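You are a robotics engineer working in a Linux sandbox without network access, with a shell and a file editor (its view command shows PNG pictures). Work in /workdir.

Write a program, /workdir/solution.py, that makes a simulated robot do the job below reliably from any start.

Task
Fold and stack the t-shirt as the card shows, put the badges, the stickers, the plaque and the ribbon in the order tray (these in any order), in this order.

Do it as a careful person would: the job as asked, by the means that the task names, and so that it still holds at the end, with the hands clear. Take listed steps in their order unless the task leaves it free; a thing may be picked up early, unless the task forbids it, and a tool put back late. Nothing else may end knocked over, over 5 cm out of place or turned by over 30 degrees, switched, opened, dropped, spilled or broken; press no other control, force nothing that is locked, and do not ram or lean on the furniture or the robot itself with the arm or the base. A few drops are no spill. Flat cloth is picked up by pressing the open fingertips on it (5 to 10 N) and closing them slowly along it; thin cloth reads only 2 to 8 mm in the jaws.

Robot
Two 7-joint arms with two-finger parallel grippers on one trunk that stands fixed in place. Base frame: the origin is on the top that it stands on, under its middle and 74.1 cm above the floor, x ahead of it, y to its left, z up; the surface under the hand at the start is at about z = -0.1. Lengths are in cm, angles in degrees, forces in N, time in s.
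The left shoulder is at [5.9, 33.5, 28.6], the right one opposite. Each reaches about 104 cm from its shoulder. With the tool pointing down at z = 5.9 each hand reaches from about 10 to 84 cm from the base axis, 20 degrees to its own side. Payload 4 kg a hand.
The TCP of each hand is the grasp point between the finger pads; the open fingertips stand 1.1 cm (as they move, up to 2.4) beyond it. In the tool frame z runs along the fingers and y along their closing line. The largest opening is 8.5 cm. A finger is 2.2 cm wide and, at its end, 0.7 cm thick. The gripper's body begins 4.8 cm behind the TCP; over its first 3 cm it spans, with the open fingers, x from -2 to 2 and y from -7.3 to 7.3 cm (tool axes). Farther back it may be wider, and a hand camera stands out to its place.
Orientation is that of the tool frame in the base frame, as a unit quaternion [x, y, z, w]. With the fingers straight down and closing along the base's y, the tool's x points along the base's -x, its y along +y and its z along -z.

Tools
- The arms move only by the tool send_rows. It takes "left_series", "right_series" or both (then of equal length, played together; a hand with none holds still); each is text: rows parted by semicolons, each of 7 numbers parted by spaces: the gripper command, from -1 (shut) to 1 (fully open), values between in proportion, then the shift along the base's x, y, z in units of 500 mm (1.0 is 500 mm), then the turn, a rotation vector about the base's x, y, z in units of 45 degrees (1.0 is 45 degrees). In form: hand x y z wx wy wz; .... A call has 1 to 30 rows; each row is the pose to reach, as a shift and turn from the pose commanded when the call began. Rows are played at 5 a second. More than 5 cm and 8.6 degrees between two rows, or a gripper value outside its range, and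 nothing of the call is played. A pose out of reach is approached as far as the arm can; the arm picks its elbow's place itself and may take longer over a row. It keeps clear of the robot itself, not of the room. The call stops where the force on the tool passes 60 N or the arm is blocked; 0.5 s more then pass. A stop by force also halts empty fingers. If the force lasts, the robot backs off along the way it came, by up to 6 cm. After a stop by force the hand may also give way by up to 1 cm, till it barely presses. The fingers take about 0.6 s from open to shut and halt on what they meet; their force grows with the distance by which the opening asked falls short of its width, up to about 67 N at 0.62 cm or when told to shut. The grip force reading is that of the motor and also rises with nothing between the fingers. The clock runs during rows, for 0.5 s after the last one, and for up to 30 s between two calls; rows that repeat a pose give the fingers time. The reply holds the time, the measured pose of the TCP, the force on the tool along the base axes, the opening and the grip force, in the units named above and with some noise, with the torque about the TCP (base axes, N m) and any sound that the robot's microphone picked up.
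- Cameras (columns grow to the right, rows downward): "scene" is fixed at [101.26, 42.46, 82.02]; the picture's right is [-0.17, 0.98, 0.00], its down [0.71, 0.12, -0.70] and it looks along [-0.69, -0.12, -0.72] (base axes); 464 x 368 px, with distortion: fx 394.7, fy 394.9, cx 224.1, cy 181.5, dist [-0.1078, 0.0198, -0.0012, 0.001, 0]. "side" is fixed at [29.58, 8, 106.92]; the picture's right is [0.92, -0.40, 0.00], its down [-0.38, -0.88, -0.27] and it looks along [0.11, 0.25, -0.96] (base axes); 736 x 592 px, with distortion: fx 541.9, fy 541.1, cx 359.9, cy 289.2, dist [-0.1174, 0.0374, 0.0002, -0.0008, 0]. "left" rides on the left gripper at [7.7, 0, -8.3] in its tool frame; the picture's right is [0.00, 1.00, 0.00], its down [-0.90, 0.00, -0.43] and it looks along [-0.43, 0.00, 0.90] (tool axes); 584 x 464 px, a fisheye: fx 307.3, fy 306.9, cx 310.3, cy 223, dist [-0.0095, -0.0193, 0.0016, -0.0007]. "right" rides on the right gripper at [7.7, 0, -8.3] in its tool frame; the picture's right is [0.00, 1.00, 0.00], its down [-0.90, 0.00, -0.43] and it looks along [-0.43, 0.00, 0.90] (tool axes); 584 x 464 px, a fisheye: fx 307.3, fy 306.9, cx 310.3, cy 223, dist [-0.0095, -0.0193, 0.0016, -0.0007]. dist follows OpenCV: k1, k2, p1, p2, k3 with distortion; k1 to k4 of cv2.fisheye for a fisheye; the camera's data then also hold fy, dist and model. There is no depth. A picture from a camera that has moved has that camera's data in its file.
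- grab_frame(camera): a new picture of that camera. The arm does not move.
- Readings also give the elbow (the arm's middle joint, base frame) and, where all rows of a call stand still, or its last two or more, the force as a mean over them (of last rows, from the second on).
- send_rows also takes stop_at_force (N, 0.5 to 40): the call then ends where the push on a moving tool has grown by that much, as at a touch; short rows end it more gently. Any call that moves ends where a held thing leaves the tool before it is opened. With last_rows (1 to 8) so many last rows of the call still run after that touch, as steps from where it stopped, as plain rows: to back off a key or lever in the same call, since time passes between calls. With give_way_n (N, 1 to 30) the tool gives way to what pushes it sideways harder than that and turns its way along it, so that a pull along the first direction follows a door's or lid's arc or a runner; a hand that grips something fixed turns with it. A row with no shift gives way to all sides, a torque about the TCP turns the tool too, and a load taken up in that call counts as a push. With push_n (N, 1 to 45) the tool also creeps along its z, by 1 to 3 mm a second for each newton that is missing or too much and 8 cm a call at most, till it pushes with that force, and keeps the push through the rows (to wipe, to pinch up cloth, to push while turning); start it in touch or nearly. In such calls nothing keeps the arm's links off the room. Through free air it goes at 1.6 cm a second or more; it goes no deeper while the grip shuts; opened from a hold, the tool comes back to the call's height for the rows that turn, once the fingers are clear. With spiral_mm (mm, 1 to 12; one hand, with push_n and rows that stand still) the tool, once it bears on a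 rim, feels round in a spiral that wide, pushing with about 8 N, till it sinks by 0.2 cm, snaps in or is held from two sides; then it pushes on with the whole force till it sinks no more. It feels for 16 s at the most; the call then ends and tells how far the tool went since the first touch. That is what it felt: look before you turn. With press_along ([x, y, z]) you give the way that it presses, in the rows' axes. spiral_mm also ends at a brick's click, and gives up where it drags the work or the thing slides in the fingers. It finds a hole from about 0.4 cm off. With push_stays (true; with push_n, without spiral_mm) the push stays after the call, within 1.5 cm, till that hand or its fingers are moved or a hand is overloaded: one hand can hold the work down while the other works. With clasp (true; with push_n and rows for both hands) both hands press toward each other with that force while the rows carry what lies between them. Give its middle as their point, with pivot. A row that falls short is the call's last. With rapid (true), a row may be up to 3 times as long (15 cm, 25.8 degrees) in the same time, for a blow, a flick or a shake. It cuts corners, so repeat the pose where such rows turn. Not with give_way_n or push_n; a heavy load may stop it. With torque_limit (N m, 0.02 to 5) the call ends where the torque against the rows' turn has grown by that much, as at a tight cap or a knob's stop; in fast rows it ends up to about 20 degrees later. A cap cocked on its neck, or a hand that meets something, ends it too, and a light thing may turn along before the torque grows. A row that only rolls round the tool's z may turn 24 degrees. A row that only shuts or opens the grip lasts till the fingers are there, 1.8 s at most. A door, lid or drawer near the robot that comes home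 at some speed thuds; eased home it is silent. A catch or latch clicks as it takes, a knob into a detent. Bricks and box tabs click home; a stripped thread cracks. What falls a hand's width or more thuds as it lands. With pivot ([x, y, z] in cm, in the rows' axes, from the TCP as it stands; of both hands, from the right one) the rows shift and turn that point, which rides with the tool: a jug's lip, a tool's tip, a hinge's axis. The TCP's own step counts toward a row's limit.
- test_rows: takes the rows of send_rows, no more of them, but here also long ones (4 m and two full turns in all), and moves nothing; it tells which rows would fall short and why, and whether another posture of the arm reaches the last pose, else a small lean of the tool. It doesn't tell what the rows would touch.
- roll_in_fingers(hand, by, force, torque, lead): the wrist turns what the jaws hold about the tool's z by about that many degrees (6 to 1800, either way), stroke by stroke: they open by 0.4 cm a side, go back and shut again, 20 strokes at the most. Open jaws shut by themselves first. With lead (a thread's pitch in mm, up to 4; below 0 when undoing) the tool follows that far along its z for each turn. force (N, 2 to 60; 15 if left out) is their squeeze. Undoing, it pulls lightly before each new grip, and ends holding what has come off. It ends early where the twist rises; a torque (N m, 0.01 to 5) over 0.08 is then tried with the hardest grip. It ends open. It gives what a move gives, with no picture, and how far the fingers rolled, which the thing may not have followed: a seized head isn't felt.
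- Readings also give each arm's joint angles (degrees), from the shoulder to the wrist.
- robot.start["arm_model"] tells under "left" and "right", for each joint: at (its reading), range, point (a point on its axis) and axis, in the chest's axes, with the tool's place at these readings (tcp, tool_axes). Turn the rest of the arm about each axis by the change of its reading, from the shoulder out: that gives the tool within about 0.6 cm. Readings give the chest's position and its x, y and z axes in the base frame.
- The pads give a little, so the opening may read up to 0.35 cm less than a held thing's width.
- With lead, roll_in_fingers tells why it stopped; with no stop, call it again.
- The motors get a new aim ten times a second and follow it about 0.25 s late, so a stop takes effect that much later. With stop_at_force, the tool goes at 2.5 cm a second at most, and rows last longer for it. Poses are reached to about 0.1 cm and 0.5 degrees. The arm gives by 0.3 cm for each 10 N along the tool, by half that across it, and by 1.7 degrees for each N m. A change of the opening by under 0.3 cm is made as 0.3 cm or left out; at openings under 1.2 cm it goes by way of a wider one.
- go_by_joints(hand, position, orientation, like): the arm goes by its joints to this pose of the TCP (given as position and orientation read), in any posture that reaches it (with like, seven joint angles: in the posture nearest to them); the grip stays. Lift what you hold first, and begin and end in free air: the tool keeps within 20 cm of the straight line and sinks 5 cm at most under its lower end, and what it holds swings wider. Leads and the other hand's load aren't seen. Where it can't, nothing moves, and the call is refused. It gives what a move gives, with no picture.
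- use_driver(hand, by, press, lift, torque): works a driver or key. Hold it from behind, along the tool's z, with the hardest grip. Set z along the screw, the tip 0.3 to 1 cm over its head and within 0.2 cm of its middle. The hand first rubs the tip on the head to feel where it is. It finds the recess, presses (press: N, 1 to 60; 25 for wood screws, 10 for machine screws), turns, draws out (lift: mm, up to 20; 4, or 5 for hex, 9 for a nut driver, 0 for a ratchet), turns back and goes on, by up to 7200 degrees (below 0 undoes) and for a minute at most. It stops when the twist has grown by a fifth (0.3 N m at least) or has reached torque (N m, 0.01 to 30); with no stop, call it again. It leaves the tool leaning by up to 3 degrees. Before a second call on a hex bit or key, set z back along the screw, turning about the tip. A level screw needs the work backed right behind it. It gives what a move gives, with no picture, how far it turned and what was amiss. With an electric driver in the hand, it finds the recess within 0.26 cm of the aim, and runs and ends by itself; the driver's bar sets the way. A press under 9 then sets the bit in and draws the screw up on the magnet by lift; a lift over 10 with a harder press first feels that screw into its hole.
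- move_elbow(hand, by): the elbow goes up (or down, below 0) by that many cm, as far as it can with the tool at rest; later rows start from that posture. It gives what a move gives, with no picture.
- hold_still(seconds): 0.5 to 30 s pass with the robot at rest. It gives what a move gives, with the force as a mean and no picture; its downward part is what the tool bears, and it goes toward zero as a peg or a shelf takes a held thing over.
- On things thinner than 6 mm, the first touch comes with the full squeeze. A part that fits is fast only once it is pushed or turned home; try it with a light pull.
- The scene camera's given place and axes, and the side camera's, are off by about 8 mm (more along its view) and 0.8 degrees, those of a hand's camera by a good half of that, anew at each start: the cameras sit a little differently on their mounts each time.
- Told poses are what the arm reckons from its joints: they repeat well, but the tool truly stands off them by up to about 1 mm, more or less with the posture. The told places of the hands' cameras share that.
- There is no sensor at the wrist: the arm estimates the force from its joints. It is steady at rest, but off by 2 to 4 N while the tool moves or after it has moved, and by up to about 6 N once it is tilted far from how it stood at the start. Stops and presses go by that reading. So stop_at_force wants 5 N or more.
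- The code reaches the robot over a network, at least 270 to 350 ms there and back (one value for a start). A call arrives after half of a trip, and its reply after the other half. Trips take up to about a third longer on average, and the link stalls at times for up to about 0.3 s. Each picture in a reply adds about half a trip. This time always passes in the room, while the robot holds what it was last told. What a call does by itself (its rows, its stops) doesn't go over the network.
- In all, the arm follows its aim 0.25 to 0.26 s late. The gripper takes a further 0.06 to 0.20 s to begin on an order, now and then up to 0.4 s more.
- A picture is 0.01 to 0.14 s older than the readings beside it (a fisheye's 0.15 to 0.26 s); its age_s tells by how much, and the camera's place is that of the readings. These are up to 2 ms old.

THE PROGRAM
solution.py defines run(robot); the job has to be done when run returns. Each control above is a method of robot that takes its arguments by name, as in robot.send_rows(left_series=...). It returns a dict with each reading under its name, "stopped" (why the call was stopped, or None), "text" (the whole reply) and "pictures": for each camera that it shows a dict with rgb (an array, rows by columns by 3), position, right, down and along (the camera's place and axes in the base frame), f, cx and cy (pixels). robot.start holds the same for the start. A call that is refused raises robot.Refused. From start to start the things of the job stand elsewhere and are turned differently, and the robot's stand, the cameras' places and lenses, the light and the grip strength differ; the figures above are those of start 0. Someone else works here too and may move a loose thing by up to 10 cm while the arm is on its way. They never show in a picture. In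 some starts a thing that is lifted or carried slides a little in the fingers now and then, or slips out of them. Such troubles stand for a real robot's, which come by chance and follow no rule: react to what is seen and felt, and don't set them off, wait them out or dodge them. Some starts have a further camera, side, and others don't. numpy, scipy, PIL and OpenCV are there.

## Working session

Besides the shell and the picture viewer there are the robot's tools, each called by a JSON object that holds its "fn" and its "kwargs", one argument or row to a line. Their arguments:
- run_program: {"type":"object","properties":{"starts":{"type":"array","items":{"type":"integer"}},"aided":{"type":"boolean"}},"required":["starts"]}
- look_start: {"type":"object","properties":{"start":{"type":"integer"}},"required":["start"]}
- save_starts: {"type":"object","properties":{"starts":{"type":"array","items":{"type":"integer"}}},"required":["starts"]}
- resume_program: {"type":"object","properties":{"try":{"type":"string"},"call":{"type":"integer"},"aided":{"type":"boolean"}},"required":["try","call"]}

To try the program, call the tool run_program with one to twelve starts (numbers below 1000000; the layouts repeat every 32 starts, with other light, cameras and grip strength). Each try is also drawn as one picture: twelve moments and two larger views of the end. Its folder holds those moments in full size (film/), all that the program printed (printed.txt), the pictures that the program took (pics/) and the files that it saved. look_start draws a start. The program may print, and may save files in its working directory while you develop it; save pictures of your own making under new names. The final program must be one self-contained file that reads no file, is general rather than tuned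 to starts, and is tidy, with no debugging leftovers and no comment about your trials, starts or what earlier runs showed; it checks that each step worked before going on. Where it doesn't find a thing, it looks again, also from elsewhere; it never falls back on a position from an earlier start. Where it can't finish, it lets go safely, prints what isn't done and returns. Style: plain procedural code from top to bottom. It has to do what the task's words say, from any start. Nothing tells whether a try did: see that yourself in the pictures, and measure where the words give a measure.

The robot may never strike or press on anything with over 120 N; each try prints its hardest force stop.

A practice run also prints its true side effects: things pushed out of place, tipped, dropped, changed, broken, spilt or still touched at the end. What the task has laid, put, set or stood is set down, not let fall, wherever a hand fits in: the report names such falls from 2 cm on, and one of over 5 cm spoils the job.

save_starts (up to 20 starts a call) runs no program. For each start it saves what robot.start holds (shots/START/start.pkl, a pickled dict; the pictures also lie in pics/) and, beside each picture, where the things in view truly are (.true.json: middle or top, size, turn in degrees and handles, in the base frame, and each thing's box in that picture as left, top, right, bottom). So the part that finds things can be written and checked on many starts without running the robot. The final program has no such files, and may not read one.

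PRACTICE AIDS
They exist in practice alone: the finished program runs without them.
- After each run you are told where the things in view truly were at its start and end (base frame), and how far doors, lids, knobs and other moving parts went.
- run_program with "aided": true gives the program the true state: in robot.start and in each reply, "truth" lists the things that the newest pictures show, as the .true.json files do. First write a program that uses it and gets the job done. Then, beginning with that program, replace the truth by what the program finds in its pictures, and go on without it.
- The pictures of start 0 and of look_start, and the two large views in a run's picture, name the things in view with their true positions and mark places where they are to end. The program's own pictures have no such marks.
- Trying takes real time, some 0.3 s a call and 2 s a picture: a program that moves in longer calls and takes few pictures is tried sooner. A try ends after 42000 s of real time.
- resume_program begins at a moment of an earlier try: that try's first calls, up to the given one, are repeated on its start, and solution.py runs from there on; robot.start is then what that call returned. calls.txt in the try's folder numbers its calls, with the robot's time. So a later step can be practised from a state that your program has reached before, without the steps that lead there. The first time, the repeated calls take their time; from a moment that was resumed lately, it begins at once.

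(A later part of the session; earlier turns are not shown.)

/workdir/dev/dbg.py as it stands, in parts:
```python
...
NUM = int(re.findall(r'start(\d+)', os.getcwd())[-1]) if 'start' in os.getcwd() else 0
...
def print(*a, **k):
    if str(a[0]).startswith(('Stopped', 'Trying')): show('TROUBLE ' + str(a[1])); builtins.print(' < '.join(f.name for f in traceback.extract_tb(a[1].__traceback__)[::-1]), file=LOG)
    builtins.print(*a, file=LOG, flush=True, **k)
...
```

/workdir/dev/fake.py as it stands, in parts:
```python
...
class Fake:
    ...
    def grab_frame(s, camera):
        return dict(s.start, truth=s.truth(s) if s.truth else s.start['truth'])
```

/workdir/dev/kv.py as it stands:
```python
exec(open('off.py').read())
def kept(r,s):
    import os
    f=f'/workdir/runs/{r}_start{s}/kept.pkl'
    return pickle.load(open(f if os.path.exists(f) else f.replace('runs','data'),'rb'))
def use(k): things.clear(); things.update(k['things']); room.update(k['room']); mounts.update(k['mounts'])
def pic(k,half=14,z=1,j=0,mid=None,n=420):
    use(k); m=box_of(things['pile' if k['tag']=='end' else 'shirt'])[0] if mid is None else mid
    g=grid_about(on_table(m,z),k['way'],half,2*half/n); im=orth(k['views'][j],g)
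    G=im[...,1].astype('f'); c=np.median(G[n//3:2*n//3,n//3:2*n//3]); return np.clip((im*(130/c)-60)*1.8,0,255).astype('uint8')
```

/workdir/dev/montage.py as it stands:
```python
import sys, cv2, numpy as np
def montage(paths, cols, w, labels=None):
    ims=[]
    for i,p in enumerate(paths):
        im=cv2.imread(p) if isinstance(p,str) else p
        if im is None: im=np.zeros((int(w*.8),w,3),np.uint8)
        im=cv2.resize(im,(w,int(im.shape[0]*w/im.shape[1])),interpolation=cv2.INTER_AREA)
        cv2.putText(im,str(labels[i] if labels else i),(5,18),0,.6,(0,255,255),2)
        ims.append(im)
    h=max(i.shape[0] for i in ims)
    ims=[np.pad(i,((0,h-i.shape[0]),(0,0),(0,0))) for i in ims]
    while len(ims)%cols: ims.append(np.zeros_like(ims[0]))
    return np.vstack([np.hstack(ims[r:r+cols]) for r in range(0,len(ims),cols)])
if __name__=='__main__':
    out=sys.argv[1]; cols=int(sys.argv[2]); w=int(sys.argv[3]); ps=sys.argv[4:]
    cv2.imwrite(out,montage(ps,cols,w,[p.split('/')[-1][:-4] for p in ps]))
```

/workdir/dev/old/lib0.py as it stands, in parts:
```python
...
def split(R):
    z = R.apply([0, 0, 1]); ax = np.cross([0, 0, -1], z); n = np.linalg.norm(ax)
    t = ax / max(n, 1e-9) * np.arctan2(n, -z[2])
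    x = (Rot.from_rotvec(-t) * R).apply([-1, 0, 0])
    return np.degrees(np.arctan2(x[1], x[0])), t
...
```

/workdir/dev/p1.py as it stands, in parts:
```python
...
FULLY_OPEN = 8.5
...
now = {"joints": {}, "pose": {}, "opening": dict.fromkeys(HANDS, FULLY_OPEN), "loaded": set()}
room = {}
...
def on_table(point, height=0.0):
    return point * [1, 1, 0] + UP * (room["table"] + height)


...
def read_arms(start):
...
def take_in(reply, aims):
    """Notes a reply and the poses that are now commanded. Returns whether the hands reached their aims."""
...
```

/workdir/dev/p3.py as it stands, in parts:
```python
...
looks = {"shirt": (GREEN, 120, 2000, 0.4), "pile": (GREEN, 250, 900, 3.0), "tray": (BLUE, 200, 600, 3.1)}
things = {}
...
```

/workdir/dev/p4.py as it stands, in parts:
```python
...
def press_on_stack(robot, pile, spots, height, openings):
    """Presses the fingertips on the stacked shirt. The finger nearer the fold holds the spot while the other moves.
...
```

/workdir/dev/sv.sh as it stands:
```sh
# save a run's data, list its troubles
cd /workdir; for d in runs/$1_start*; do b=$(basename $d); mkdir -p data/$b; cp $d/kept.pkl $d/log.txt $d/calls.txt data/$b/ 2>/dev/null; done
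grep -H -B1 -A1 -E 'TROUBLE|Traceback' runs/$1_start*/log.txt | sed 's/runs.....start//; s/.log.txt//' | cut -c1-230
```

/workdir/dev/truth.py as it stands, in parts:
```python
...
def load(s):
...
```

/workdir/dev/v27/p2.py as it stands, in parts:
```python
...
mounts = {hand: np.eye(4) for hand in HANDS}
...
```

{"fn": "run_program", "kwargs": {
  "starts": [92,124,100,73,108,395,121,66,106,80,115,85],
  "aided": true
}}

```text
start 92: the program ran to its end; ended at 954 s after 367 calls; force stops 0; side effects: none; picture: runs/031_start92/film.png
truly, at the start (base frame, cm): green t-shirt middle [15.8, -13.0, 2.3], its own corners (two of the hem, then the upper outer ends) [[9.0, -17.0, -0.7], [15.0, -13.0, -0.7], [24.7, -19.5, -0.8], [7.4, -8.6, -0.8]], the middle of its top edge [24.3, -11.2, -0.4], 21% lying open; badges middle [34.0, -32.7, 0.6], turned 49.0 degrees; order tray top [52.4, -27.7, -0.5], turned -25.0 degrees; stickers middle [39.3, -38.0, 0.7], turned -56.0 degrees; plaque middle [45.2, -45.8, 0.2], turned 42.0 degrees; ribbon middle [49.3, -50.1, 0.4], turned -44.0 degrees; folded green t-shirt middle [24.4, -50.1, 2.1]; folded green t-shirt middle [24.4, -49.3, 0.1]; order tray middle [52.4, -27.7, 0.5], turned -25.0 degrees
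truly, at the end (base frame, cm): green t-shirt middle [23.3, -50.8, 4.0], its own corners (two of the hem, then the upper outer ends) [[27.0, -41.5, 4.4], [32.2, -45.9, 4.0], [24.7, -53.9, 3.6], [22.6, -48.0, 4.8]], the middle of its top edge [31.3, -42.9, 3.8], 28% lying open; badges middle [55.9, -31.9, 1.0], turned 65.0 degrees; order tray top [52.4, -27.7, -0.5], turned -25.0 degrees; stickers middle [50.9, -28.6, 1.0], turned -111.0 degrees; plaque middle [48.8, -22.6, 0.6], turned 65.0 degrees; ribbon middle [59.1, -26.2, 0.8], turned -114.0 degrees; order tray middle [52.4, -27.7, 0.5], turned -25.0 degrees; folded green t-shirt middle [24.5, -50.1, 1.9]; folded green t-shirt middle [24.4, -49.3, 0.0]

start 124: the program ran to its end; ended at 915 s after 365 calls; force stops 0; side effects: none; picture: runs/031_start124/film.png
truly, at the start (base frame, cm): green t-shirt middle [15.8, -13.0, 2.3], its own corners (two of the hem, then the upper outer ends) [[9.0, -17.0, -0.7], [15.0, -13.0, -0.7], [24.7, -19.5, -0.8], [7.4, -8.6, -0.8]], the middle of its top edge [24.3, -11.2, -0.4], 21% lying open; badges middle [34.0, -32.7, 0.6], turned 49.0 degrees; order tray top [52.4, -27.7, -0.5], turned -25.0 degrees; stickers middle [39.3, -38.0, 0.7], turned -56.0 degrees; plaque middle [45.2, -45.8, 0.2], turned 42.0 degrees; ribbon middle [49.3, -50.1, 0.4], turned -44.0 degrees; folded green t-shirt middle [24.4, -50.1, 2.1]; folded green t-shirt middle [24.4, -49.3, 0.1]; order tray middle [52.4, -27.7, 0.5], turned -25.0 degrees
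truly, at the end (base frame, cm): green t-shirt middle [23.2, -50.6, 3.9], its own corners (two of the hem, then the upper outer ends) [[27.0, -42.6, 4.0], [31.5, -46.2, 4.1], [26.4, -49.9, 4.0], [22.1, -49.9, 3.6]], the middle of its top edge [30.7, -42.8, 3.3], 27% lying open; badges middle [55.8, -31.8, 1.0], turned 65.0 degrees; order tray top [52.5, -27.7, -0.5], turned -25.0 degrees; stickers middle [50.2, -28.7, 1.0], turned -110.0 degrees; plaque middle [48.7, -22.5, 0.6], turned 65.0 degrees; ribbon middle [59.0, -26.1, 0.8], turned -114.0 degrees; order tray middle [52.5, -27.7, 0.5], turned -25.0 degrees; folded green t-shirt middle [24.5, -50.1, 1.9]; folded green t-shirt middle [24.4, -49.3, 0.0]

start 100: the program ran to its end; ended at 934 s after 376 calls; force stops 0; side effects: none; picture: runs/031_start100/film.png
truly, at the start (base frame, cm): green t-shirt middle [25.9, -9.2, 3.0], its own corners (two of the hem, then the upper outer ends) [[19.2, -13.4, 0.0], [25.2, -9.2, 0.0], [35.0, -15.5, -0.1], [17.4, -5.1, -0.1]], the middle of its top edge [34.4, -7.2, 0.3], 20% lying open; badges middle [39.7, -28.0, 1.2], turned 68.0 degrees; order tray top [55.4, -17.9, 0.2], turned -34.0 degrees; stickers middle [47.0, -34.1, 1.5], turned -37.0 degrees; plaque middle [56.1, -37.3, 0.8], turned -30.0 degrees; ribbon middle [53.3, -51.1, 1.1], turned 151.0 degrees; folded green t-shirt middle [36.1, -48.9, 2.8]; folded green t-shirt middle [35.9, -48.0, 0.8]; order tray middle [55.4, -17.9, 1.3], turned -34.0 degrees
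truly, at the end (base frame, cm): green t-shirt middle [35.0, -49.6, 4.7], its own corners (two of the hem, then the upper outer ends) [[39.2, -40.6, 4.8], [42.9, -42.1, 5.3], [35.4, -52.1, 3.9], [37.2, -49.9, 6.0]], the middle of its top edge [41.8, -41.7, 5.5], 26% lying open; badges middle [58.2, -24.3, 1.6], turned 56.0 degrees; order tray top [55.5, -17.9, 0.2], turned -34.0 degrees; stickers middle [62.0, -18.7, 1.9], turned -26.0 degrees; plaque middle [52.6, -19.9, 1.2], turned -34.0 degrees; ribbon middle [55.7, -15.4, 1.5], turned 177.0 degrees; order tray middle [55.5, -17.9, 1.3], turned -34.0 degrees; folded green t-shirt middle [36.1, -48.8, 2.6]; folded green t-shirt middle [35.9, -48.0, 0.7]

start 73: the program ran to its end; ended at 955 s after 368 calls; force stops 0; side effects: none; picture: runs/031_start73/film.png
truly, at the start (base frame, cm): green t-shirt middle [18.6, -3.4, 3.0], its own corners (two of the hem, then the upper outer ends) [[14.1, -9.9, 0.0], [17.9, -3.7, 0.0], [29.4, -5.6, -0.1], [9.2, -3.0, -0.1]], the middle of its top edge [25.6, 1.8, 0.3], 21% lying open; badges middle [39.7, -29.8, 1.2], turned 23.0 degrees; order tray top [53.8, -18.9, 0.2], turned -26.0 degrees; stickers middle [44.0, -36.6, 1.5], turned -54.0 degrees; plaque middle [50.6, -41.1, 0.9], turned 39.0 degrees; ribbon middle [55.3, -47.6, 1.1], turned -51.0 degrees; folded green t-shirt middle [28.2, -47.9, 2.8]; folded green t-shirt middle [28.1, -47.0, 0.8]; order tray middle [53.8, -18.9, 1.4], turned -26.0 degrees
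truly, at the end (base frame, cm): green t-shirt middle [27.1, -48.6, 4.7], its own corners (two of the hem, then the upper outer ends) [[31.6, -38.6, 4.7], [36.0, -44.0, 4.7], [26.3, -49.7, 4.0], [30.9, -49.2, 5.4]], the middle of its top edge [34.3, -40.4, 4.6], 27% lying open; badges middle [59.0, -23.7, 1.6], turned -27.0 degrees; order tray top [54.3, -19.3, 0.2], turned -27.0 degrees; stickers middle [52.6, -19.9, 1.9], turned -51.0 degrees; plaque middle [60.2, -18.0, 1.3], turned -26.0 degrees; ribbon middle [47.1, -17.2, 1.5], turned -17.0 degrees; order tray middle [54.3, -19.3, 1.4], turned -27.0 degrees; folded green t-shirt middle [28.2, -47.9, 2.6]

start 108: the program ran to its end; ended at 821 s after 324 calls; force stops 0; side effects: none; picture: runs/031_start108/film.png
truly, at the start (base frame, cm): green t-shirt middle [22.8, -1.8, 3.1], its own corners (two of the hem, then the upper outer ends) [[19.9, -9.1, 0.0], [22.2, -2.2, 0.0], [33.8, -1.5, 0.0], [13.5, -3.5, 0.0]], the middle of its top edge [28.4, 4.9, 0.4], 21% lying open; badges middle [38.5, -28.8, 1.3], turned 27.0 degrees; order tray top [62.2, -22.7, 0.3], turned -27.0 degrees; stickers middle [45.2, -32.1, 1.4], turned -40.0 degrees; plaque middle [49.6, -40.9, 0.8], turned 48.0 degrees; ribbon middle [54.4, -46.5, 1.2], turned -69.0 degrees; folded green t-shirt middle [34.2, -50.9, 2.9]; folded green t-shirt middle [34.1, -50.1, 0.9]; order tray middle [62.2, -22.7, 1.3], turned -27.0 degrees
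truly, at the end (base frame, cm): green t-shirt middle [32.9, -50.9, 4.7], its own corners (two of the hem, then the upper outer ends) [[37.2, -42.5, 4.8], [41.1, -46.8, 5.0], [32.0, -46.7, 4.4], [32.9, -51.1, 5.1]], the middle of its top edge [41.1, -43.4, 4.1], 27% lying open; badges middle [65.3, -27.6, 1.7], turned -28.0 degrees; order tray top [62.2, -22.7, 0.3], turned -27.0 degrees; stickers middle [67.6, -22.2, 1.8], turned -18.0 degrees; plaque middle [57.9, -24.4, 1.2], turned 63.0 degrees; ribbon middle [60.9, -18.7, 1.6], turned -67.0 degrees; order tray middle [62.2, -22.7, 1.3], turned -27.0 degrees

start 395: the program ran to its end; ended at 802 s after 313 calls; force stops 0; side effects: none; picture: runs/031_start395/film.png
truly, at the start (base frame, cm): green t-shirt middle [29.7, -10.0, 3.2], its own corners (two of the hem, then the upper outer ends) [[22.7, -13.8, 0.1], [28.9, -10.0, 0.1], [38.3, -16.9, 0.1], [21.5, -5.4, 0.1]], the middle of its top edge [38.2, -8.6, 0.5], 20% lying open; badges middle [31.3, -39.1, 1.4], turned 3.0 degrees; order tray top [49.4, -43.9, 0.4], turned -87.0 degrees; stickers middle [35.2, -47.8, 1.5], turned -79.0 degrees; plaque middle [33.4, -57.0, 1.0], turned -25.0 degrees; ribbon middle [23.9, -64.1, 1.3], turned -82.0 degrees; folded green t-shirt middle [13.1, -50.7, 3.0]; folded green t-shirt middle [13.6, -50.1, 1.0]
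truly, at the end (base frame, cm): green t-shirt middle [11.7, -50.7, 4.8], its own corners (two of the hem, then the upper outer ends) [[21.8, -46.1, 4.8], [21.3, -52.9, 5.0], [11.3, -52.4, 4.6], [10.0, -50.5, 4.7]], the middle of its top edge [21.8, -49.3, 4.6], 26% lying open; badges middle [46.7, -50.1, 1.8], turned 3.0 degrees; order tray top [49.4, -43.9, 0.4], turned -87.0 degrees; stickers middle [54.3, -49.6, 1.9], turned -75.0 degrees; plaque middle [46.3, -42.7, 1.3], turned 3.0 degrees; ribbon middle [53.8, -42.1, 1.7], turned -63.0 degrees; order tray middle [49.4, -43.9, 1.4], turned -87.0 degrees; folded green t-shirt middle [12.8, -50.8, 2.7]; folded green t-shirt middle [13.5, -50.1, 0.9]

start 121: the program ran to its end; ended at 985 s after 379 calls; force stops 0; side effects: none; picture: runs/031_start121/film.png
truly, at the start (base frame, cm): green t-shirt middle [30.9, -13.2, 2.7], its own corners (two of the hem, then the upper outer ends) [[23.2, -15.0, -0.4], [30.2, -13.0, -0.4], [37.4, -22.2, -0.4], [24.3, -6.6, -0.4]], the middle of its top edge [39.6, -14.1, 0.0], 21% lying open; badges middle [25.4, -42.5, 0.9], turned -7.0 degrees; order tray top [44.2, -52.2, -0.1], turned -115.0 degrees; stickers middle [25.1, -51.6, 1.2], turned -90.0 degrees; plaque middle [24.6, -58.0, 0.5], turned -2.0 degrees; ribbon middle [22.5, -67.1, 0.8], turned -120.0 degrees; folded green t-shirt middle [6.8, -52.7, 2.5]; folded green t-shirt middle [7.3, -52.1, 0.5]; order tray middle [44.2, -52.2, 1.1], turned -115.0 degrees
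truly, at the end (base frame, cm): green t-shirt middle [6.6, -52.7, 4.4], its own corners (two of the hem, then the upper outer ends) [[16.9, -48.9, 4.2], [16.2, -54.5, 4.4], [5.8, -51.9, 4.5], [6.4, -52.6, 5.0]], the middle of its top edge [16.6, -52.4, 4.1], 27% lying open; badges middle [39.9, -56.9, 1.3], turned -115.0 degrees; order tray top [44.2, -52.2, -0.1], turned -115.0 degrees; stickers middle [45.6, -58.9, 1.6], turned 171.0 degrees; plaque middle [42.8, -49.4, 0.9], turned 65.0 degrees; ribbon middle [47.6, -52.1, 1.2], turned -100.0 degrees; order tray middle [44.2, -52.2, 1.1], turned -115.0 degrees; folded green t-shirt middle [6.4, -52.8, 2.2]; folded green t-shirt middle [7.3, -52.1, 0.4]

start 66: the program ran to its end; ended at 958 s after 385 calls; force stops 0; side effects: none; picture: runs/031_start66/film.png
truly, at the start (base frame, cm): green t-shirt middle [28.9, -10.1, 2.8], its own corners (two of the hem, then the upper outer ends) [[22.2, -14.3, -0.2], [28.1, -10.1, -0.2], [38.0, -16.4, -0.3], [20.4, -6.0, -0.3]], the middle of its top edge [37.3, -8.1, 0.1], 21% lying open; badges middle [42.1, -34.4, 1.1], turned 48.0 degrees; order tray top [61.6, -28.7, 0.0], turned -43.0 degrees; stickers middle [48.3, -39.1, 1.3], turned -83.0 degrees; plaque middle [51.3, -47.1, 0.6], turned 42.0 degrees; ribbon middle [55.8, -53.7, 0.9], turned 13.0 degrees; folded green t-shirt middle [32.6, -54.6, 2.6]; folded green t-shirt middle [32.5, -53.7, 0.6]; order tray middle [61.6, -28.7, 1.2], turned -43.0 degrees
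truly, at the end (base frame, cm): green t-shirt middle [31.9, -54.9, 4.6], its own corners (two of the hem, then the upper outer ends) [[35.4, -45.1, 4.9], [38.8, -50.0, 4.9], [32.2, -55.5, 4.1], [32.8, -56.0, 5.8]], the middle of its top edge [40.4, -47.8, 3.9], 26% lying open; badges middle [63.3, -34.5, 1.5], turned 47.0 degrees; order tray top [61.6, -28.7, 0.0], turned -43.0 degrees; stickers middle [67.7, -29.0, 1.7], turned -65.0 degrees; plaque middle [58.1, -29.7, 1.0], turned 47.0 degrees; ribbon middle [61.9, -24.2, 1.3], turned 15.0 degrees; order tray middle [61.6, -28.7, 1.2], turned -43.0 degrees

start 106: the program ran to its end; ended at 761 s after 305 calls; force stops 0; side effects: none; picture: runs/031_start106/film.png
truly, at the start (base frame, cm): green t-shirt middle [33.6, -21.6, 3.1], its own corners (two of the hem, then the upper outer ends) [[26.0, -24.1, 0.1], [32.8, -21.4, 0.1], [40.8, -29.9, 0.1], [26.3, -15.6, 0.1]], the middle of its top edge [42.2, -21.7, 0.5], 21% lying open; badges middle [47.2, -40.9, 1.3], turned 47.0 degrees; order tray top [62.3, -36.1, 0.3], turned -44.0 degrees; stickers middle [47.5, -49.6, 1.4], turned 131.0 degrees; plaque middle [59.5, -55.6, 1.0], turned -49.0 degrees; ribbon middle [49.9, -71.0, 1.3], turned -81.0 degrees; folded green t-shirt middle [36.7, -63.1, 2.9]; folded green t-shirt middle [36.8, -62.2, 0.9]; order tray middle [62.3, -36.1, 1.3], turned -44.0 degrees
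truly, at the end (base frame, cm): green t-shirt middle [35.8, -63.3, 4.7], its own corners (two of the hem, then the upper outer ends) [[42.6, -56.3, 5.1], [43.9, -59.8, 4.8], [34.2, -64.7, 4.5], [34.7, -60.6, 4.4]], the middle of its top edge [44.9, -57.5, 4.1], 26% lying open; badges middle [64.6, -41.8, 1.7], turned 46.0 degrees; order tray top [62.3, -36.1, 0.3], turned -44.0 degrees; stickers middle [66.6, -34.8, 1.8], turned 132.0 degrees; plaque middle [59.5, -37.0, 1.4], turned -44.0 degrees; ribbon middle [60.8, -30.7, 1.7], turned -80.0 degrees; order tray middle [62.3, -36.1, 1.3], turned -44.0 degrees; folded green t-shirt middle [36.7, -63.1, 2.7]; folded green t-shirt middle [36.8, -62.2, 0.9]

start 80: the program ran to its end; ended at 517 s after 182 calls; force stops 0; side effects: none; picture: runs/031_start80/film.png
truly, at the start (base frame, cm): green t-shirt middle [34.4, -19.9, 3.0], its own corners (two of the hem, then the upper outer ends) [[28.9, -25.7, -0.1], [33.6, -20.1, -0.1], [44.7, -23.6, -0.1], [25.1, -18.1, -0.1]], the middle of its top edge [42.0, -15.8, 0.3], 21% lying open; badges middle [44.7, -41.9, 1.2], turned 38.0 degrees; order tray top [63.7, -36.2, 0.2], turned -16.0 degrees; stickers middle [50.9, -46.0, 1.4], turned -49.0 degrees; plaque middle [54.7, -52.5, 0.8], turned 34.0 degrees; ribbon middle [57.9, -60.0, 1.2], turned 59.0 degrees; folded green t-shirt middle [35.6, -59.1, 2.8]; folded green t-shirt middle [35.6, -58.3, 0.8]; order tray middle [63.7, -36.2, 1.3], turned -16.0 degrees
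truly, at the end (base frame, cm): green t-shirt middle [34.8, -60.8, 5.2], its own corners (two of the hem, then the upper outer ends) [[40.1, -48.9, 5.6], [43.5, -55.3, 5.8], [35.0, -55.0, 4.6], [35.1, -59.4, 4.2]], the middle of its top edge [38.4, -57.4, 8.1], 26% lying open; badges middle [44.7, -41.9, 1.2], turned 38.0 degrees; order tray top [63.7, -36.2, 0.2], turned -16.0 degrees; stickers middle [50.9, -46.0, 1.4], turned -49.0 degrees; plaque middle [54.7, -52.5, 0.8], turned 34.0 degrees; ribbon middle [57.9, -60.0, 1.2], turned 59.0 degrees; folded green t-shirt middle [35.6, -59.1, 2.5]; folded green t-shirt middle [35.6, -58.2, 0.7]

start 115: the program ran to its end; ended at 786 s after 305 calls; force stops 0; side effects: none; picture: runs/031_start115/film.png
truly, at the start (base frame, cm): green t-shirt middle [38.0, -21.8, 2.4], its own corners (two of the hem, then the upper outer ends) [[32.9, -27.9, -0.6], [37.2, -22.0, -0.6], [48.6, -24.9, -0.7], [28.6, -20.5, -0.7]], the middle of its top edge [45.4, -17.2, -0.3], 21% lying open; badges middle [49.9, -41.2, 0.6], turned 39.0 degrees; order tray top [70.9, -35.2, -0.4], turned -75.0 degrees; stickers middle [54.5, -49.3, 0.8], turned -33.0 degrees; plaque middle [62.6, -54.4, 0.3], turned 25.0 degrees; ribbon middle [57.3, -71.5, 0.4], turned -105.0 degrees; folded green t-shirt middle [44.2, -62.7, 2.2]; folded green t-shirt middle [44.1, -61.8, 0.2]
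truly, at the end (base frame, cm): green t-shirt middle [43.2, -63.3, 4.0], its own corners (two of the hem, then the upper outer ends) [[48.9, -53.3, 4.4], [51.1, -57.6, 4.5], [43.5, -64.7, 4.1], [41.0, -62.0, 4.5]], the middle of its top edge [50.5, -56.0, 4.4], 26% lying open; badges middle [70.1, -41.2, 1.0], turned 105.0 degrees; order tray top [70.9, -35.2, -0.4], turned -75.0 degrees; stickers middle [75.7, -39.0, 1.2], turned -93.0 degrees; plaque middle [68.0, -33.5, 0.7], turned 15.0 degrees; ribbon middle [74.4, -32.2, 0.8], turned -164.0 degrees; order tray middle [70.9, -35.2, 0.7], turned -75.0 degrees; folded green t-shirt middle [44.2, -62.7, 1.9]

start 85: the program ran to its end; ended at 891 s after 351 calls; force stops 0; side effects: none; picture: runs/031_start85/film.png
truly, at the start (base frame, cm): green t-shirt middle [32.7, -23.8, 3.1], its own corners (two of the hem, then the upper outer ends) [[30.9, -31.5, 0.1], [32.2, -24.3, 0.1], [43.6, -21.8, 0.0], [23.8, -26.9, 0.0]], the middle of its top edge [37.3, -16.4, 0.4], 20% lying open; badges middle [62.9, -64.4, 1.3], turned -144.0 degrees; order tray top [65.0, -24.9, 0.3], turned -24.0 degrees; stickers middle [51.3, -38.7, 1.6], turned -9.0 degrees; plaque middle [63.7, -48.8, 0.9], turned 40.0 degrees; ribbon middle [74.6, -46.8, 1.3], turned -157.0 degrees; folded green t-shirt middle [48.3, -59.0, 2.9]; folded green t-shirt middle [48.1, -58.1, 0.9]
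truly, at the end (base frame, cm): green t-shirt middle [47.2, -59.2, 4.8], its own corners (two of the hem, then the upper outer ends) [[50.6, -49.3, 4.8], [54.4, -54.7, 5.6], [45.5, -54.4, 4.7], [45.8, -58.8, 4.7]], the middle of its top edge [53.4, -50.3, 4.6], 27% lying open; badges middle [70.3, -29.3, 1.7], turned 156.0 degrees; order tray top [65.1, -24.8, 0.3], turned -24.0 degrees; stickers middle [72.3, -23.8, 2.0], turned -122.0 degrees; plaque middle [62.2, -26.4, 1.3], turned 66.0 degrees; ribbon middle [65.9, -20.8, 1.7], turned -139.0 degrees; order tray middle [65.1, -24.8, 1.4], turned -24.0 degrees; folded green t-shirt middle [48.3, -59.0, 2.7]
```

```bash
cd /workdir/dev && export OMP_NUM_THREADS=1; bash sv.sh 031; tail -qn1 ../runs/031_start*/log.txt | cut -c1-60 | sort | uniq -c; I=0 python3 ev.py 031 && cp a.png b.png && python3 ev.py 031
```

```text
100-plaque right cost 0.0 [ 56.  -37.4  -0.2] [6.9 4.1 4.1 6.3]
100:[2995s t=763.7] TROUBLE the fingers missed the plaque l: [25.4  8.  22.8] Fz1.0 w8.47 g0.1 r: [ 56.  -37.4   1.1] Fz1.4 w6.33 g0.4 stopped in row 1 (right hand): the force on the tool changed by as muc
100-[  47.2    5.3   -5.2  111.8    0.4   63.1 -120.3] [ -7.   45.3  -2.9  94.    3.1  41.1 151.9] []
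--
66-   grip 2.76 2.73 0.0
66:[2959s t=661.0] TROUBLE the fingers missed the badges l: [45.9 13.3 21.4] Fz-0.4 w8.51 g0.2 r: [ 42.1 -34.4   0. ] Fz-0.4 w2.73 g0.0 
66-[ 25.4  22.1  -1.   91.9   0.5  66.1 119.6] [ -3.5  36.1  -1.3 122.4   1.8  21.8  49.3] []
--
80-    truth {'centre': [34.8, -60.8, 5.2], 'corners': [[25.2, -56.5, 6.8], [33.2, -72.1, 4.3], [48.3, -58.3, 4.2], [36.1, -44.6, 3.8]], 'top_z': 10.6, 'own_corners': [[40.1, -48.9, 5.6], [43.5, -55.3, 5.8], [35.0, -55.0, 4.6], [3
80:[2862s t=512.8] TROUBLE no print is to be seen on the pile l: [40.5  4.9 21.4] Fz-0.2 w8.48 g0.0 r: [ 35.  -58.7  26.8] Fz1.3 w8.53 g0.2 
80-[ 36.2  22.3  -4.   91.7   1.6  66.2 118.4] [-54.3  13.  -16.7  95.2   4.9  72.3 157.8] []
--
85-   grip 4.17 4.2 0.5
85:[3264s t=806.3] TROUBLE stopped in row 4 (right hand): the held thing left the tool; the commanded pose is now the measured one l: [40.5  4.9 21.4] Fz-1.4 w8.48 g0.1 r: [ 74.6 -46.8   0.3] Fz1.4 w4.2 g8.7 stopped in row 4 (righ
85-[  39.4   22.2    0.6   91.7   -0.3   66.3 -119.7] [-12.4  71.1  -3.9  34.8   4.   74.2 -34.8] []
      1 Not done: stacking it neatly, filling the order tray
     11 The t-shirt is on its pile and the four things are in the or
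66 corners (0.9,-8.9) (0.1,8.6) (19.8,8.6) (20.0,-8.8) neck (20.8,0.4) hem (19.4,-4.7) (18.6,1.2) top 8.2
73 corners (-0.1,-8.5) (0.9,9.2) (19.7,8.1) (19.5,-9.6) neck (20.5,-0.6) hem (20.0,-3.8) (19.1,3.2) top 7.8
80 corners (0.4,8.3) (20.7,8.0) (20.8,-10.2) (2.0,-10.1) neck (20.6,0.4) hem (20.9,-4.7) (18.5,2.7) top 8.2
85 corners (1.3,-8.8) (0.7,8.4) (20.0,8.2) (19.5,-9.3) neck (21.0,-0.9) hem (19.9,-3.8) (18.0,2.3) top 8.2
92 corners (0.0,-9.8) (-0.0,9.0) (19.7,8.1) (19.5,-9.4) neck (20.9,0.4) hem (19.0,-3.4) (19.4,3.0) top 7.9
100 corners (0.6,-8.6) (1.7,9.3) (19.1,7.6) (20.4,-7.6) neck (20.1,0.4) hem (19.5,-2.3) (20.6,1.4) top 8.4
106 corners (-0.3,8.4) (19.5,7.9) (20.0,-8.9) (1.2,-9.3) neck (18.4,0.6) hem (19.5,-2.0) (18.3,2.5) top 8.2
108 corners (0.2,-9.7) (0.0,8.4) (19.0,8.5) (19.5,-9.5) neck (20.5,0.1) hem (19.1,-3.0) (18.5,2.5) top 7.5
115 corners (1.5,-9.6) (0.4,8.6) (19.7,8.0) (20.7,-9.1) neck (20.1,-0.1) hem (20.9,-3.2) (19.3,1.3) top 8.6
121 corners (9.8,-10.1) (9.1,8.7) (28.7,8.6) (29.0,-9.2) neck (28.8,-0.2) hem (29.1,-3.4) (27.6,2.5) top 7.3
124 corners (-0.4,-9.4) (0.8,9.3) (20.1,8.0) (18.7,-8.7) neck (20.2,-0.3) hem (18.0,-2.8) (18.6,2.4) top 8.0
395 corners (7.4,8.0) (26.2,8.5) (28.2,-7.1) (9.1,-10.6) neck (26.0,0.2) hem (26.9,-2.8) (25.5,3.9) top 7.8
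66 corners (1.0,-9.1) (-0.1,8.3) (20.1,9.1) (20.1,-8.9) neck (21.2,0.8) hem (19.5,-4.6) (18.5,1.3) top 7.0
73 corners (-0.2,-8.5) (0.6,9.1) (19.8,8.3) (19.4,-9.6) neck (20.5,-0.6) hem (19.9,-3.8) (19.1,3.2) top 6.8
80 corners (4.9,-8.7) (0.3,8.2) (20.7,8.2) (21.0,-10.1) neck (14.1,0.9) hem (21.0,-4.2) (19.2,2.8) top 10.8
85 corners (1.0,-8.9) (0.3,8.2) (19.9,8.4) (19.9,-9.2) neck (20.8,-0.9) hem (19.9,-3.8) (17.9,2.5) top 6.8
92 corners (-0.2,-9.7) (-0.1,9.0) (19.8,8.3) (19.3,-9.8) neck (20.8,0.3) hem (19.0,-3.8) (19.2,3.0) top 7.1
100 corners (1.1,-9.3) (1.7,9.4) (19.2,8.2) (20.3,-7.7) neck (20.1,0.5) hem (19.4,-2.2) (20.4,1.7) top 7.0
106 corners (-0.3,8.3) (20.0,8.2) (20.1,-8.9) (2.1,-9.8) neck (20.8,1.0) hem (19.7,-1.4) (18.6,2.1) top 6.7
108 corners (0.7,-9.9) (-0.1,8.4) (19.3,9.1) (20.8,-8.4) neck (21.0,0.4) hem (19.0,-3.1) (18.4,2.7) top 6.8
115 corners (1.1,-9.7) (-0.0,8.5) (19.7,8.2) (20.6,-9.3) neck (20.0,-0.1) hem (20.8,-3.1) (19.3,1.5) top 6.9
121 corners (1.5,-9.5) (1.0,9.0) (21.4,8.9) (21.5,-9.2) neck (20.8,0.4) hem (21.3,-3.1) (20.3,2.5) top 6.9
124 corners (-0.3,-9.6) (0.4,9.1) (20.1,8.6) (20.2,-8.1) neck (20.4,-0.1) hem (18.0,-3.0) (18.4,2.8) top 6.9
395 corners (0.4,-9.2) (0.2,8.8) (20.2,8.6) (20.7,-8.6) neck (19.8,-0.1) hem (20.2,-3.3) (18.8,3.4) top 7.1
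```

View /workdir/dev/b.png

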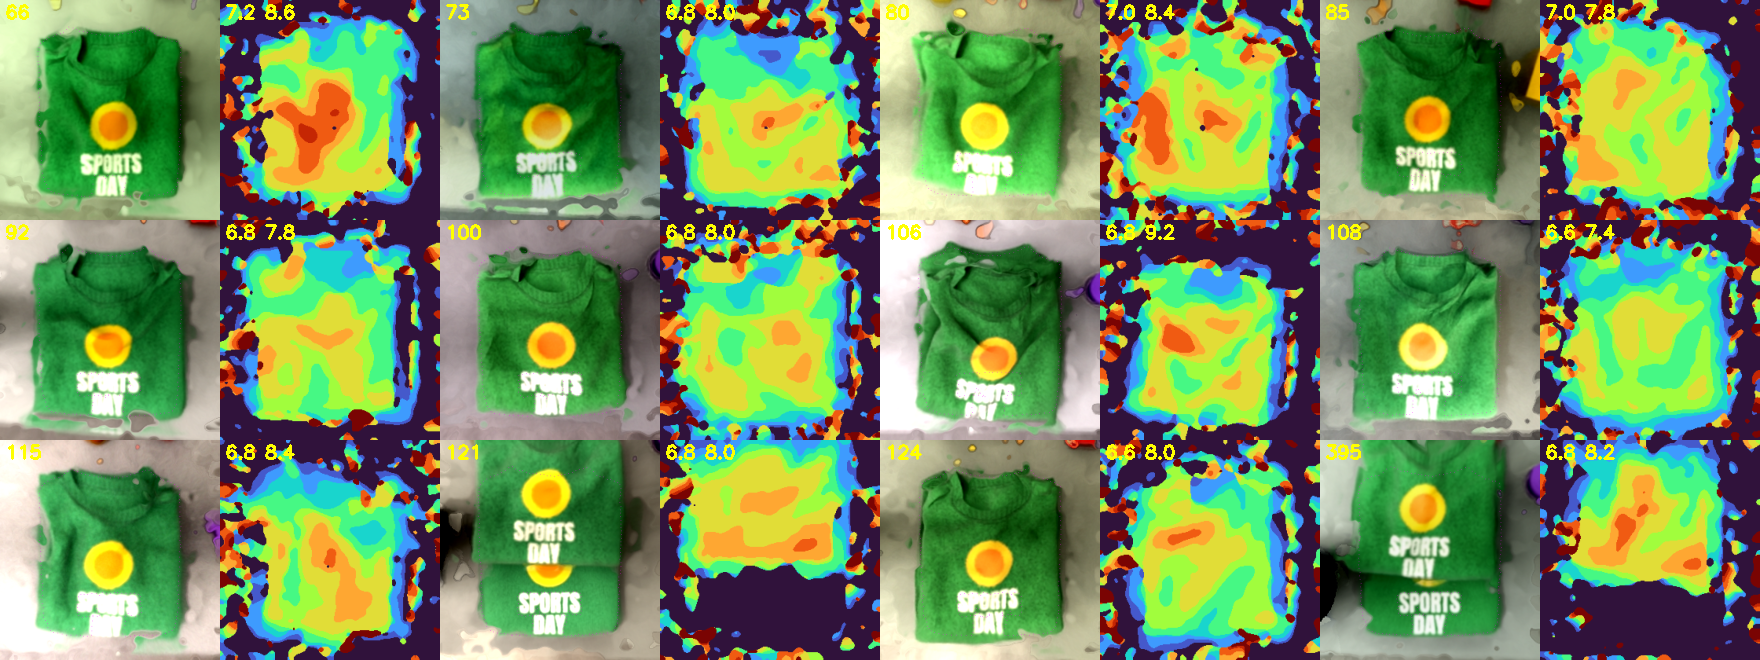

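View /workdir/dev/a.png

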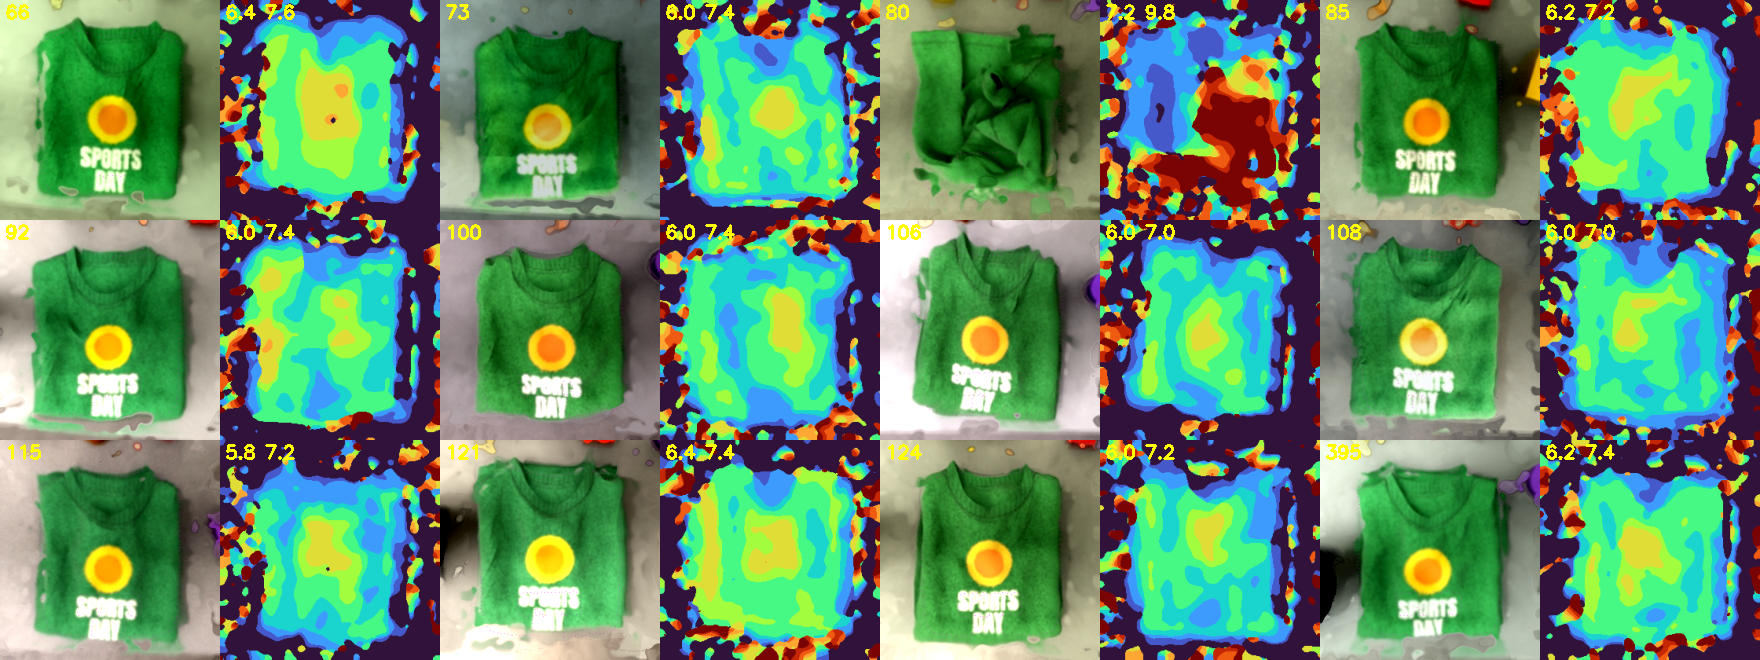

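```bash
cd /workdir/dev && export OMP_NUM_THREADS=1; tail -12 ../runs/031_start80/log.txt | grep -v truth | cut -c1-170; tail -22 ../runs/031_start80/calls.txt | tr '\n' ';'; ls ../runs/031_start80/film; cat > t63.py <<'E'
__name__='x'; exec(open('st.py').read())
r,s=sys.argv[1:3]; ims=[];L=[]
k=[k for k in kept(r,s) if k['tag']=='end'][0]; p=k['pile']
for j in range(4): ims.append(pic(k,12,6,j,p['fold']+13*p['forwards'],400)); L.append('')
for f in sorted(glob.glob(f'/workdir/runs/{r}_start{s}/film/*'))[-4:]: ims.append(cv2.imread(f)); L.append(f.split('/')[-1])
cv2.imwrite('a.png',montage(ims,4,400,L))
E
python3 t63.py 031 80; ls ../runs/031_start80/pics | tail -12 | tr '\n' ' '
```

```text
[1892s t=424.7] lifted, left behind: False l: [ 18.7 -16.2  10.9] Fz-1.0 w0.8 g33.9 r: [ 31.5 -13.6  11. ] Fz-0.1 w0.71 g32.4 
[2264s t=436.4] carried l: [ 35.  -50.4   5.7] Fz0.2 w0.76 g33.1 r: [ 43.9 -60.1   5.5] Fz2.2 w0.69 g31.6 
[2354s t=459.7] end [21.4 19.2] l: [40.5  4.9 21.4] Fz-0.5 w8.48 g0.0 r: [ 35.4 -59.   26.8] Fz1.8 w8.53 g0.1 
   off [-0.1 -0.9]
[2862s t=512.8] end [21.9 19. ] l: [40.5  4.9 21.4] Fz-0.2 w8.48 g0.0 r: [ 35.  -58.7  26.8] Fz1.3 w8.53 g0.2 
[2862s t=512.8] TROUBLE no print is to be seen on the pile l: [40.5  4.9 21.4] Fz-0.2 w8.48 g0.0 r: [ 35.  -58.7  26.8] Fz1.3 w8.53 g0.2 
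[ 36.2  22.3  -4.   91.7   1.6  66.2 118.4] [-54.3  13.  -16.7  95.2   4.9  72.3 157.8] []
print_on_pile < look_at_stack < wrapped < neaten < run
Stopped: no print is to be seen on the pile
Not done: stacking it neatly, filling the order tray
160 452.4 s send_rows;161 452.6 s grab_frame;162 456.0 s send_rows;163 456.3 s grab_frame;164 459.7 s send_rows;165 460.0 s grab_frame;166 469.6 s go_by_joints;167 477.6 s send_rows;168 481.2 s send_rows;169 482.9 s go_by_joints;170 489.7 s send_rows;171 495.9 s send_rows;172 501.7 s go_by_joints;173 502.1 s grab_frame;174 505.4 s send_rows;175 505.8 s grab_frame;176 509.1 s send_rows;177 509.4 s grab_frame;178 512.8 s send_rows;179 513.1 s grab_frame;180 515.2 s send_rows;181 517.0 s send_rows;00_0s.png
01_20s.png
02_45s.png
03_98s.png
04_132s.png
05_162s.png
06_205s.png
07_244s.png
08_315s.png
09_372s.png
10_460s.png
11_517s.png
198_right.json 198_right.png 201_right.json 201_right.png 210_right.json 210_right.png 212_right.json 212_right.png 214_right.json 214_right.png 216_right.json 216_right.png 
```

View /workdir/dev/a.png

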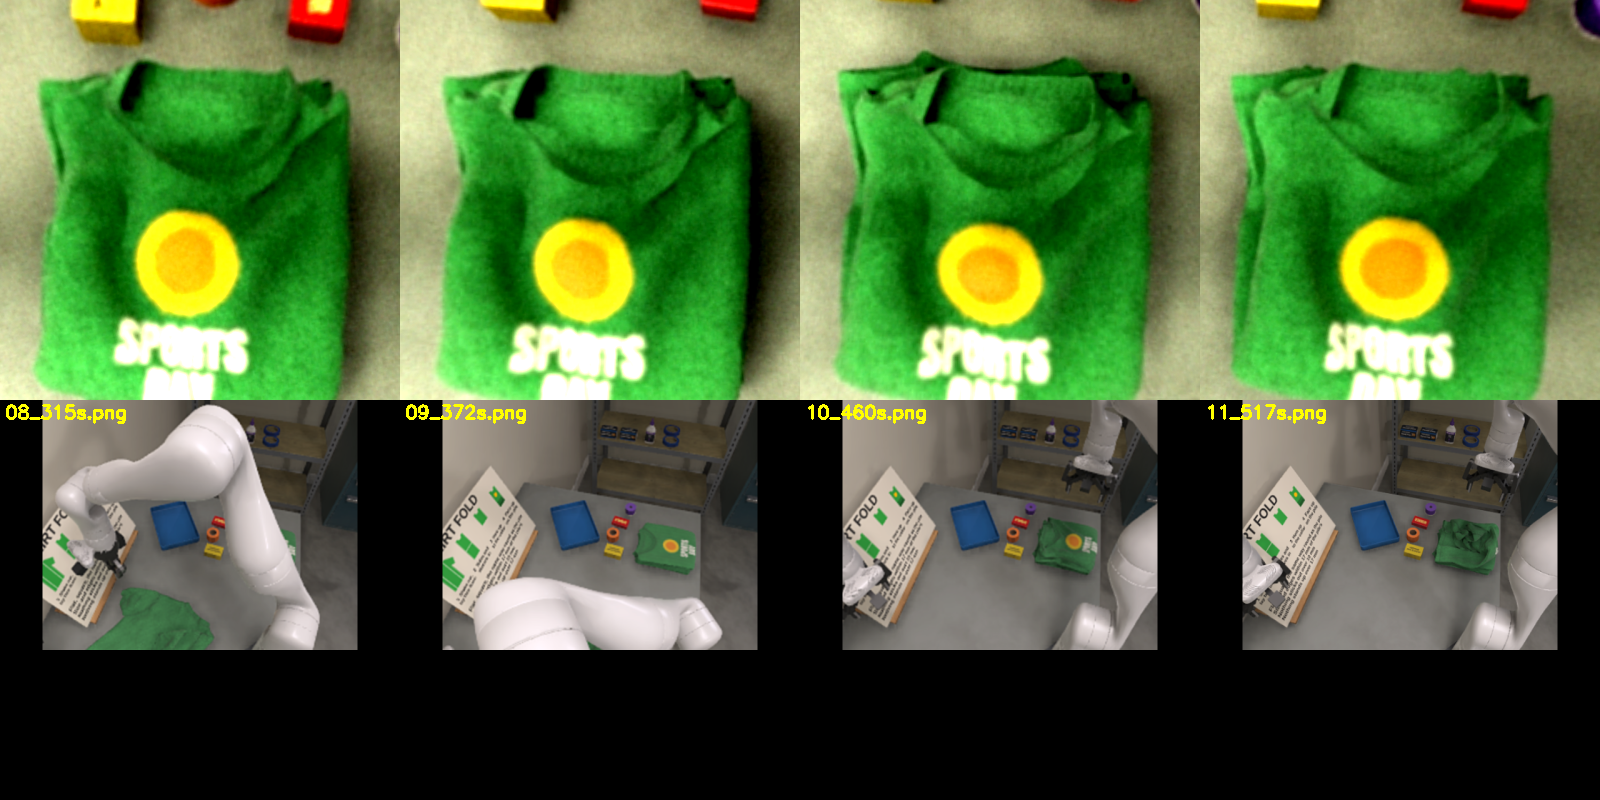

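```bash
cd /workdir/dev && cat > res.py <<'E'
def restore(robot, run, tag, n=0):
    K = [k for k in pickle.load(open(f'/workdir/data/{run}_start{NUM}/kept.pkl', 'rb')) if k['tag'] == tag][n]
    read_arms(robot.start if 'arm_model' in robot.start else pickle.load(open(f'/workdir/shots/{NUM % 32}/start.pkl', 'rb')))
    things.update(K['things']); room.update(K['room']); mounts.update(K['mounts']); looks.update(K['looks']); now['opening'].update(K['opening']); now['pose'].update(K['pose'])
    take_in(robot.start, {})
    return K
SHOTS = []
def shot(robot, tag=''):
    r = robot.grab_frame(camera='scene'); p = r['pictures']['scene']; d = on_table(things['pile'].mean(0), 9) - p['position']
    u, v = (int(p['f'] * (d @ p[a]) / (d @ p['along']) + p[c]) for a, c in (('right', 'cx'), ('down', 'cy')))
    cv2.imwrite(f'q{len(SHOTS):02d}{tag}.png', cv2.resize(cv2.getRectSubPix(p['rgb'][..., ::-1].copy(), (130, 130), (u, v)), (260, 260), interpolation=cv2.INTER_CUBIC)); SHOTS.append(0)
    for t in r.get('truth', []):
        if t['name'] == 'green t-shirt': print(tag, 'top %.1f' % (t['top_z'] - room['table']), t['neck'])
E
cat > e23.py <<'E'
def run2(robot):
    global move
    pile = restore(robot, '031', 'end')['pile']; shot(robot); mv = move
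    def move(robot, ways, *a, **k):
        if sys._getframe(1).f_code.co_name != 'press_on_stack': return mv(robot, ways, *a, **k)
        (h, w), = ways.items(); n = 3 + len(sys._getframe(1).f_locals['openings']); mv(robot, {h: w[:3]}, *a)
        for i in range(3, len(w), n): mv(robot, {h: w[i:i + n]}, *a); shot(robot)
    press_on_stack(robot, pile, [(pile["length"] - 8, aside) for aside in (5.2, -5.7)], 1.3, np.linspace(1.3, FULLY_OPEN, 13))
    press_on_stack(robot, pile, [(along, aside) for aside in (-5.5, 0, 5.5) for along in (7.7, 3.3)], 0.45, [FULLY_OPEN] * 2)
E
bash mk.sh p1.py p2.py p3.py p4.py p5.py p6.py dbg.py res.py e23.py
```

```text
(no output)
```

{"fn": "resume_program", "kwargs": {
  "try": "031_start80",
  "call": 165,
  "aided": true
}}

```text
start 80: the program ran to its end; ended at 507 s after 25 calls; force stops 0; side effects: none; picture: runs/032_start80/film.png
truly, at the start (base frame, cm): green t-shirt middle [34.4, -19.9, 3.0], its own corners (two of the hem, then the upper outer ends) [[28.9, -25.7, -0.1], [33.6, -20.1, -0.1], [44.7, -23.6, -0.1], [25.1, -18.1, -0.1]], the middle of its top edge [42.0, -15.8, 0.3], 21% lying open; badges middle [44.7, -41.9, 1.2], turned 38.0 degrees; order tray top [63.7, -36.2, 0.2], turned -16.0 degrees; stickers middle [50.9, -46.0, 1.4], turned -49.0 degrees; plaque middle [54.7, -52.5, 0.8], turned 34.0 degrees; ribbon middle [57.9, -60.0, 1.2], turned 59.0 degrees; folded green t-shirt middle [35.6, -59.1, 2.8]; folded green t-shirt middle [35.6, -58.3, 0.8]; order tray middle [63.7, -36.2, 1.3], turned -16.0 degrees
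truly, at the end (base frame, cm): green t-shirt middle [34.8, -59.2, 4.7], its own corners (two of the hem, then the upper outer ends) [[40.9, -51.1, 4.8], [42.8, -54.5, 4.9], [35.3, -55.5, 4.7], [34.8, -59.8, 4.7]], the middle of its top edge [43.1, -52.7, 4.4], 27% lying open; badges middle [44.7, -41.9, 1.2], turned 38.0 degrees; order tray top [63.7, -36.2, 0.2], turned -16.0 degrees; stickers middle [50.9, -46.0, 1.4], turned -49.0 degrees; plaque middle [54.7, -52.5, 0.8], turned 34.0 degrees; ribbon middle [57.9, -60.0, 1.2], turned 59.0 degrees; folded green t-shirt middle [35.6, -59.1, 2.6]; folded green t-shirt middle [35.6, -58.3, 0.7]
```

```bash
cd /workdir/dev; cat ../runs/032_start80/log.txt | cut -c1-150; cat qm.py; python3 - <<'E'
import cv2,glob
from montage import montage
F=sorted(glob.glob('/workdir/runs/032_start80/q*.png')); cv2.imwrite('a.png',montage([cv2.imread(f) for f in F],5,260,[f[-7:-4] for f in F]))
E
```

```text
 top 8.0 [43.0, -52.7, 6.0]
 top 7.8 [43.1, -52.6, 5.9]
 top 7.4 [43.1, -52.6, 4.4]
 top 7.4 [43.1, -52.6, 4.4]
 top 7.3 [43.1, -52.6, 4.4]
 top 7.2 [43.1, -52.6, 4.4]
 top 7.0 [43.1, -52.7, 4.4]
 top 6.9 [43.1, -52.7, 4.4]
 top 6.8 [43.1, -52.7, 4.4]
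 top 6.8 [43.1, -52.7, 4.4]
 top 6.8 [43.1, -52.7, 4.4]
from montage import montage
import cv2,glob,sys
d=sorted(glob.glob('/workdir/runs/*'))[-1]; print(d); print(open(d+'/log.txt').read()[-2500:])
ps=sorted(glob.glob(d+'/q*left.png'))+sorted(glob.glob(d+'/q*right.png'))+sorted(glob.glob(d+'/q*_s*.png'))+sorted(glob.glob(d+'/k*.png'))
cv2.imwrite('a.png',montage([cv2.imread(p)[130:400,165:455] if p[-5]=='t' else cv2.imread(p) for p in ps],int(sys.argv[1]),int(sys.argv[2]),[p.split('/')[-1][4:-4] for p in ps]))
```

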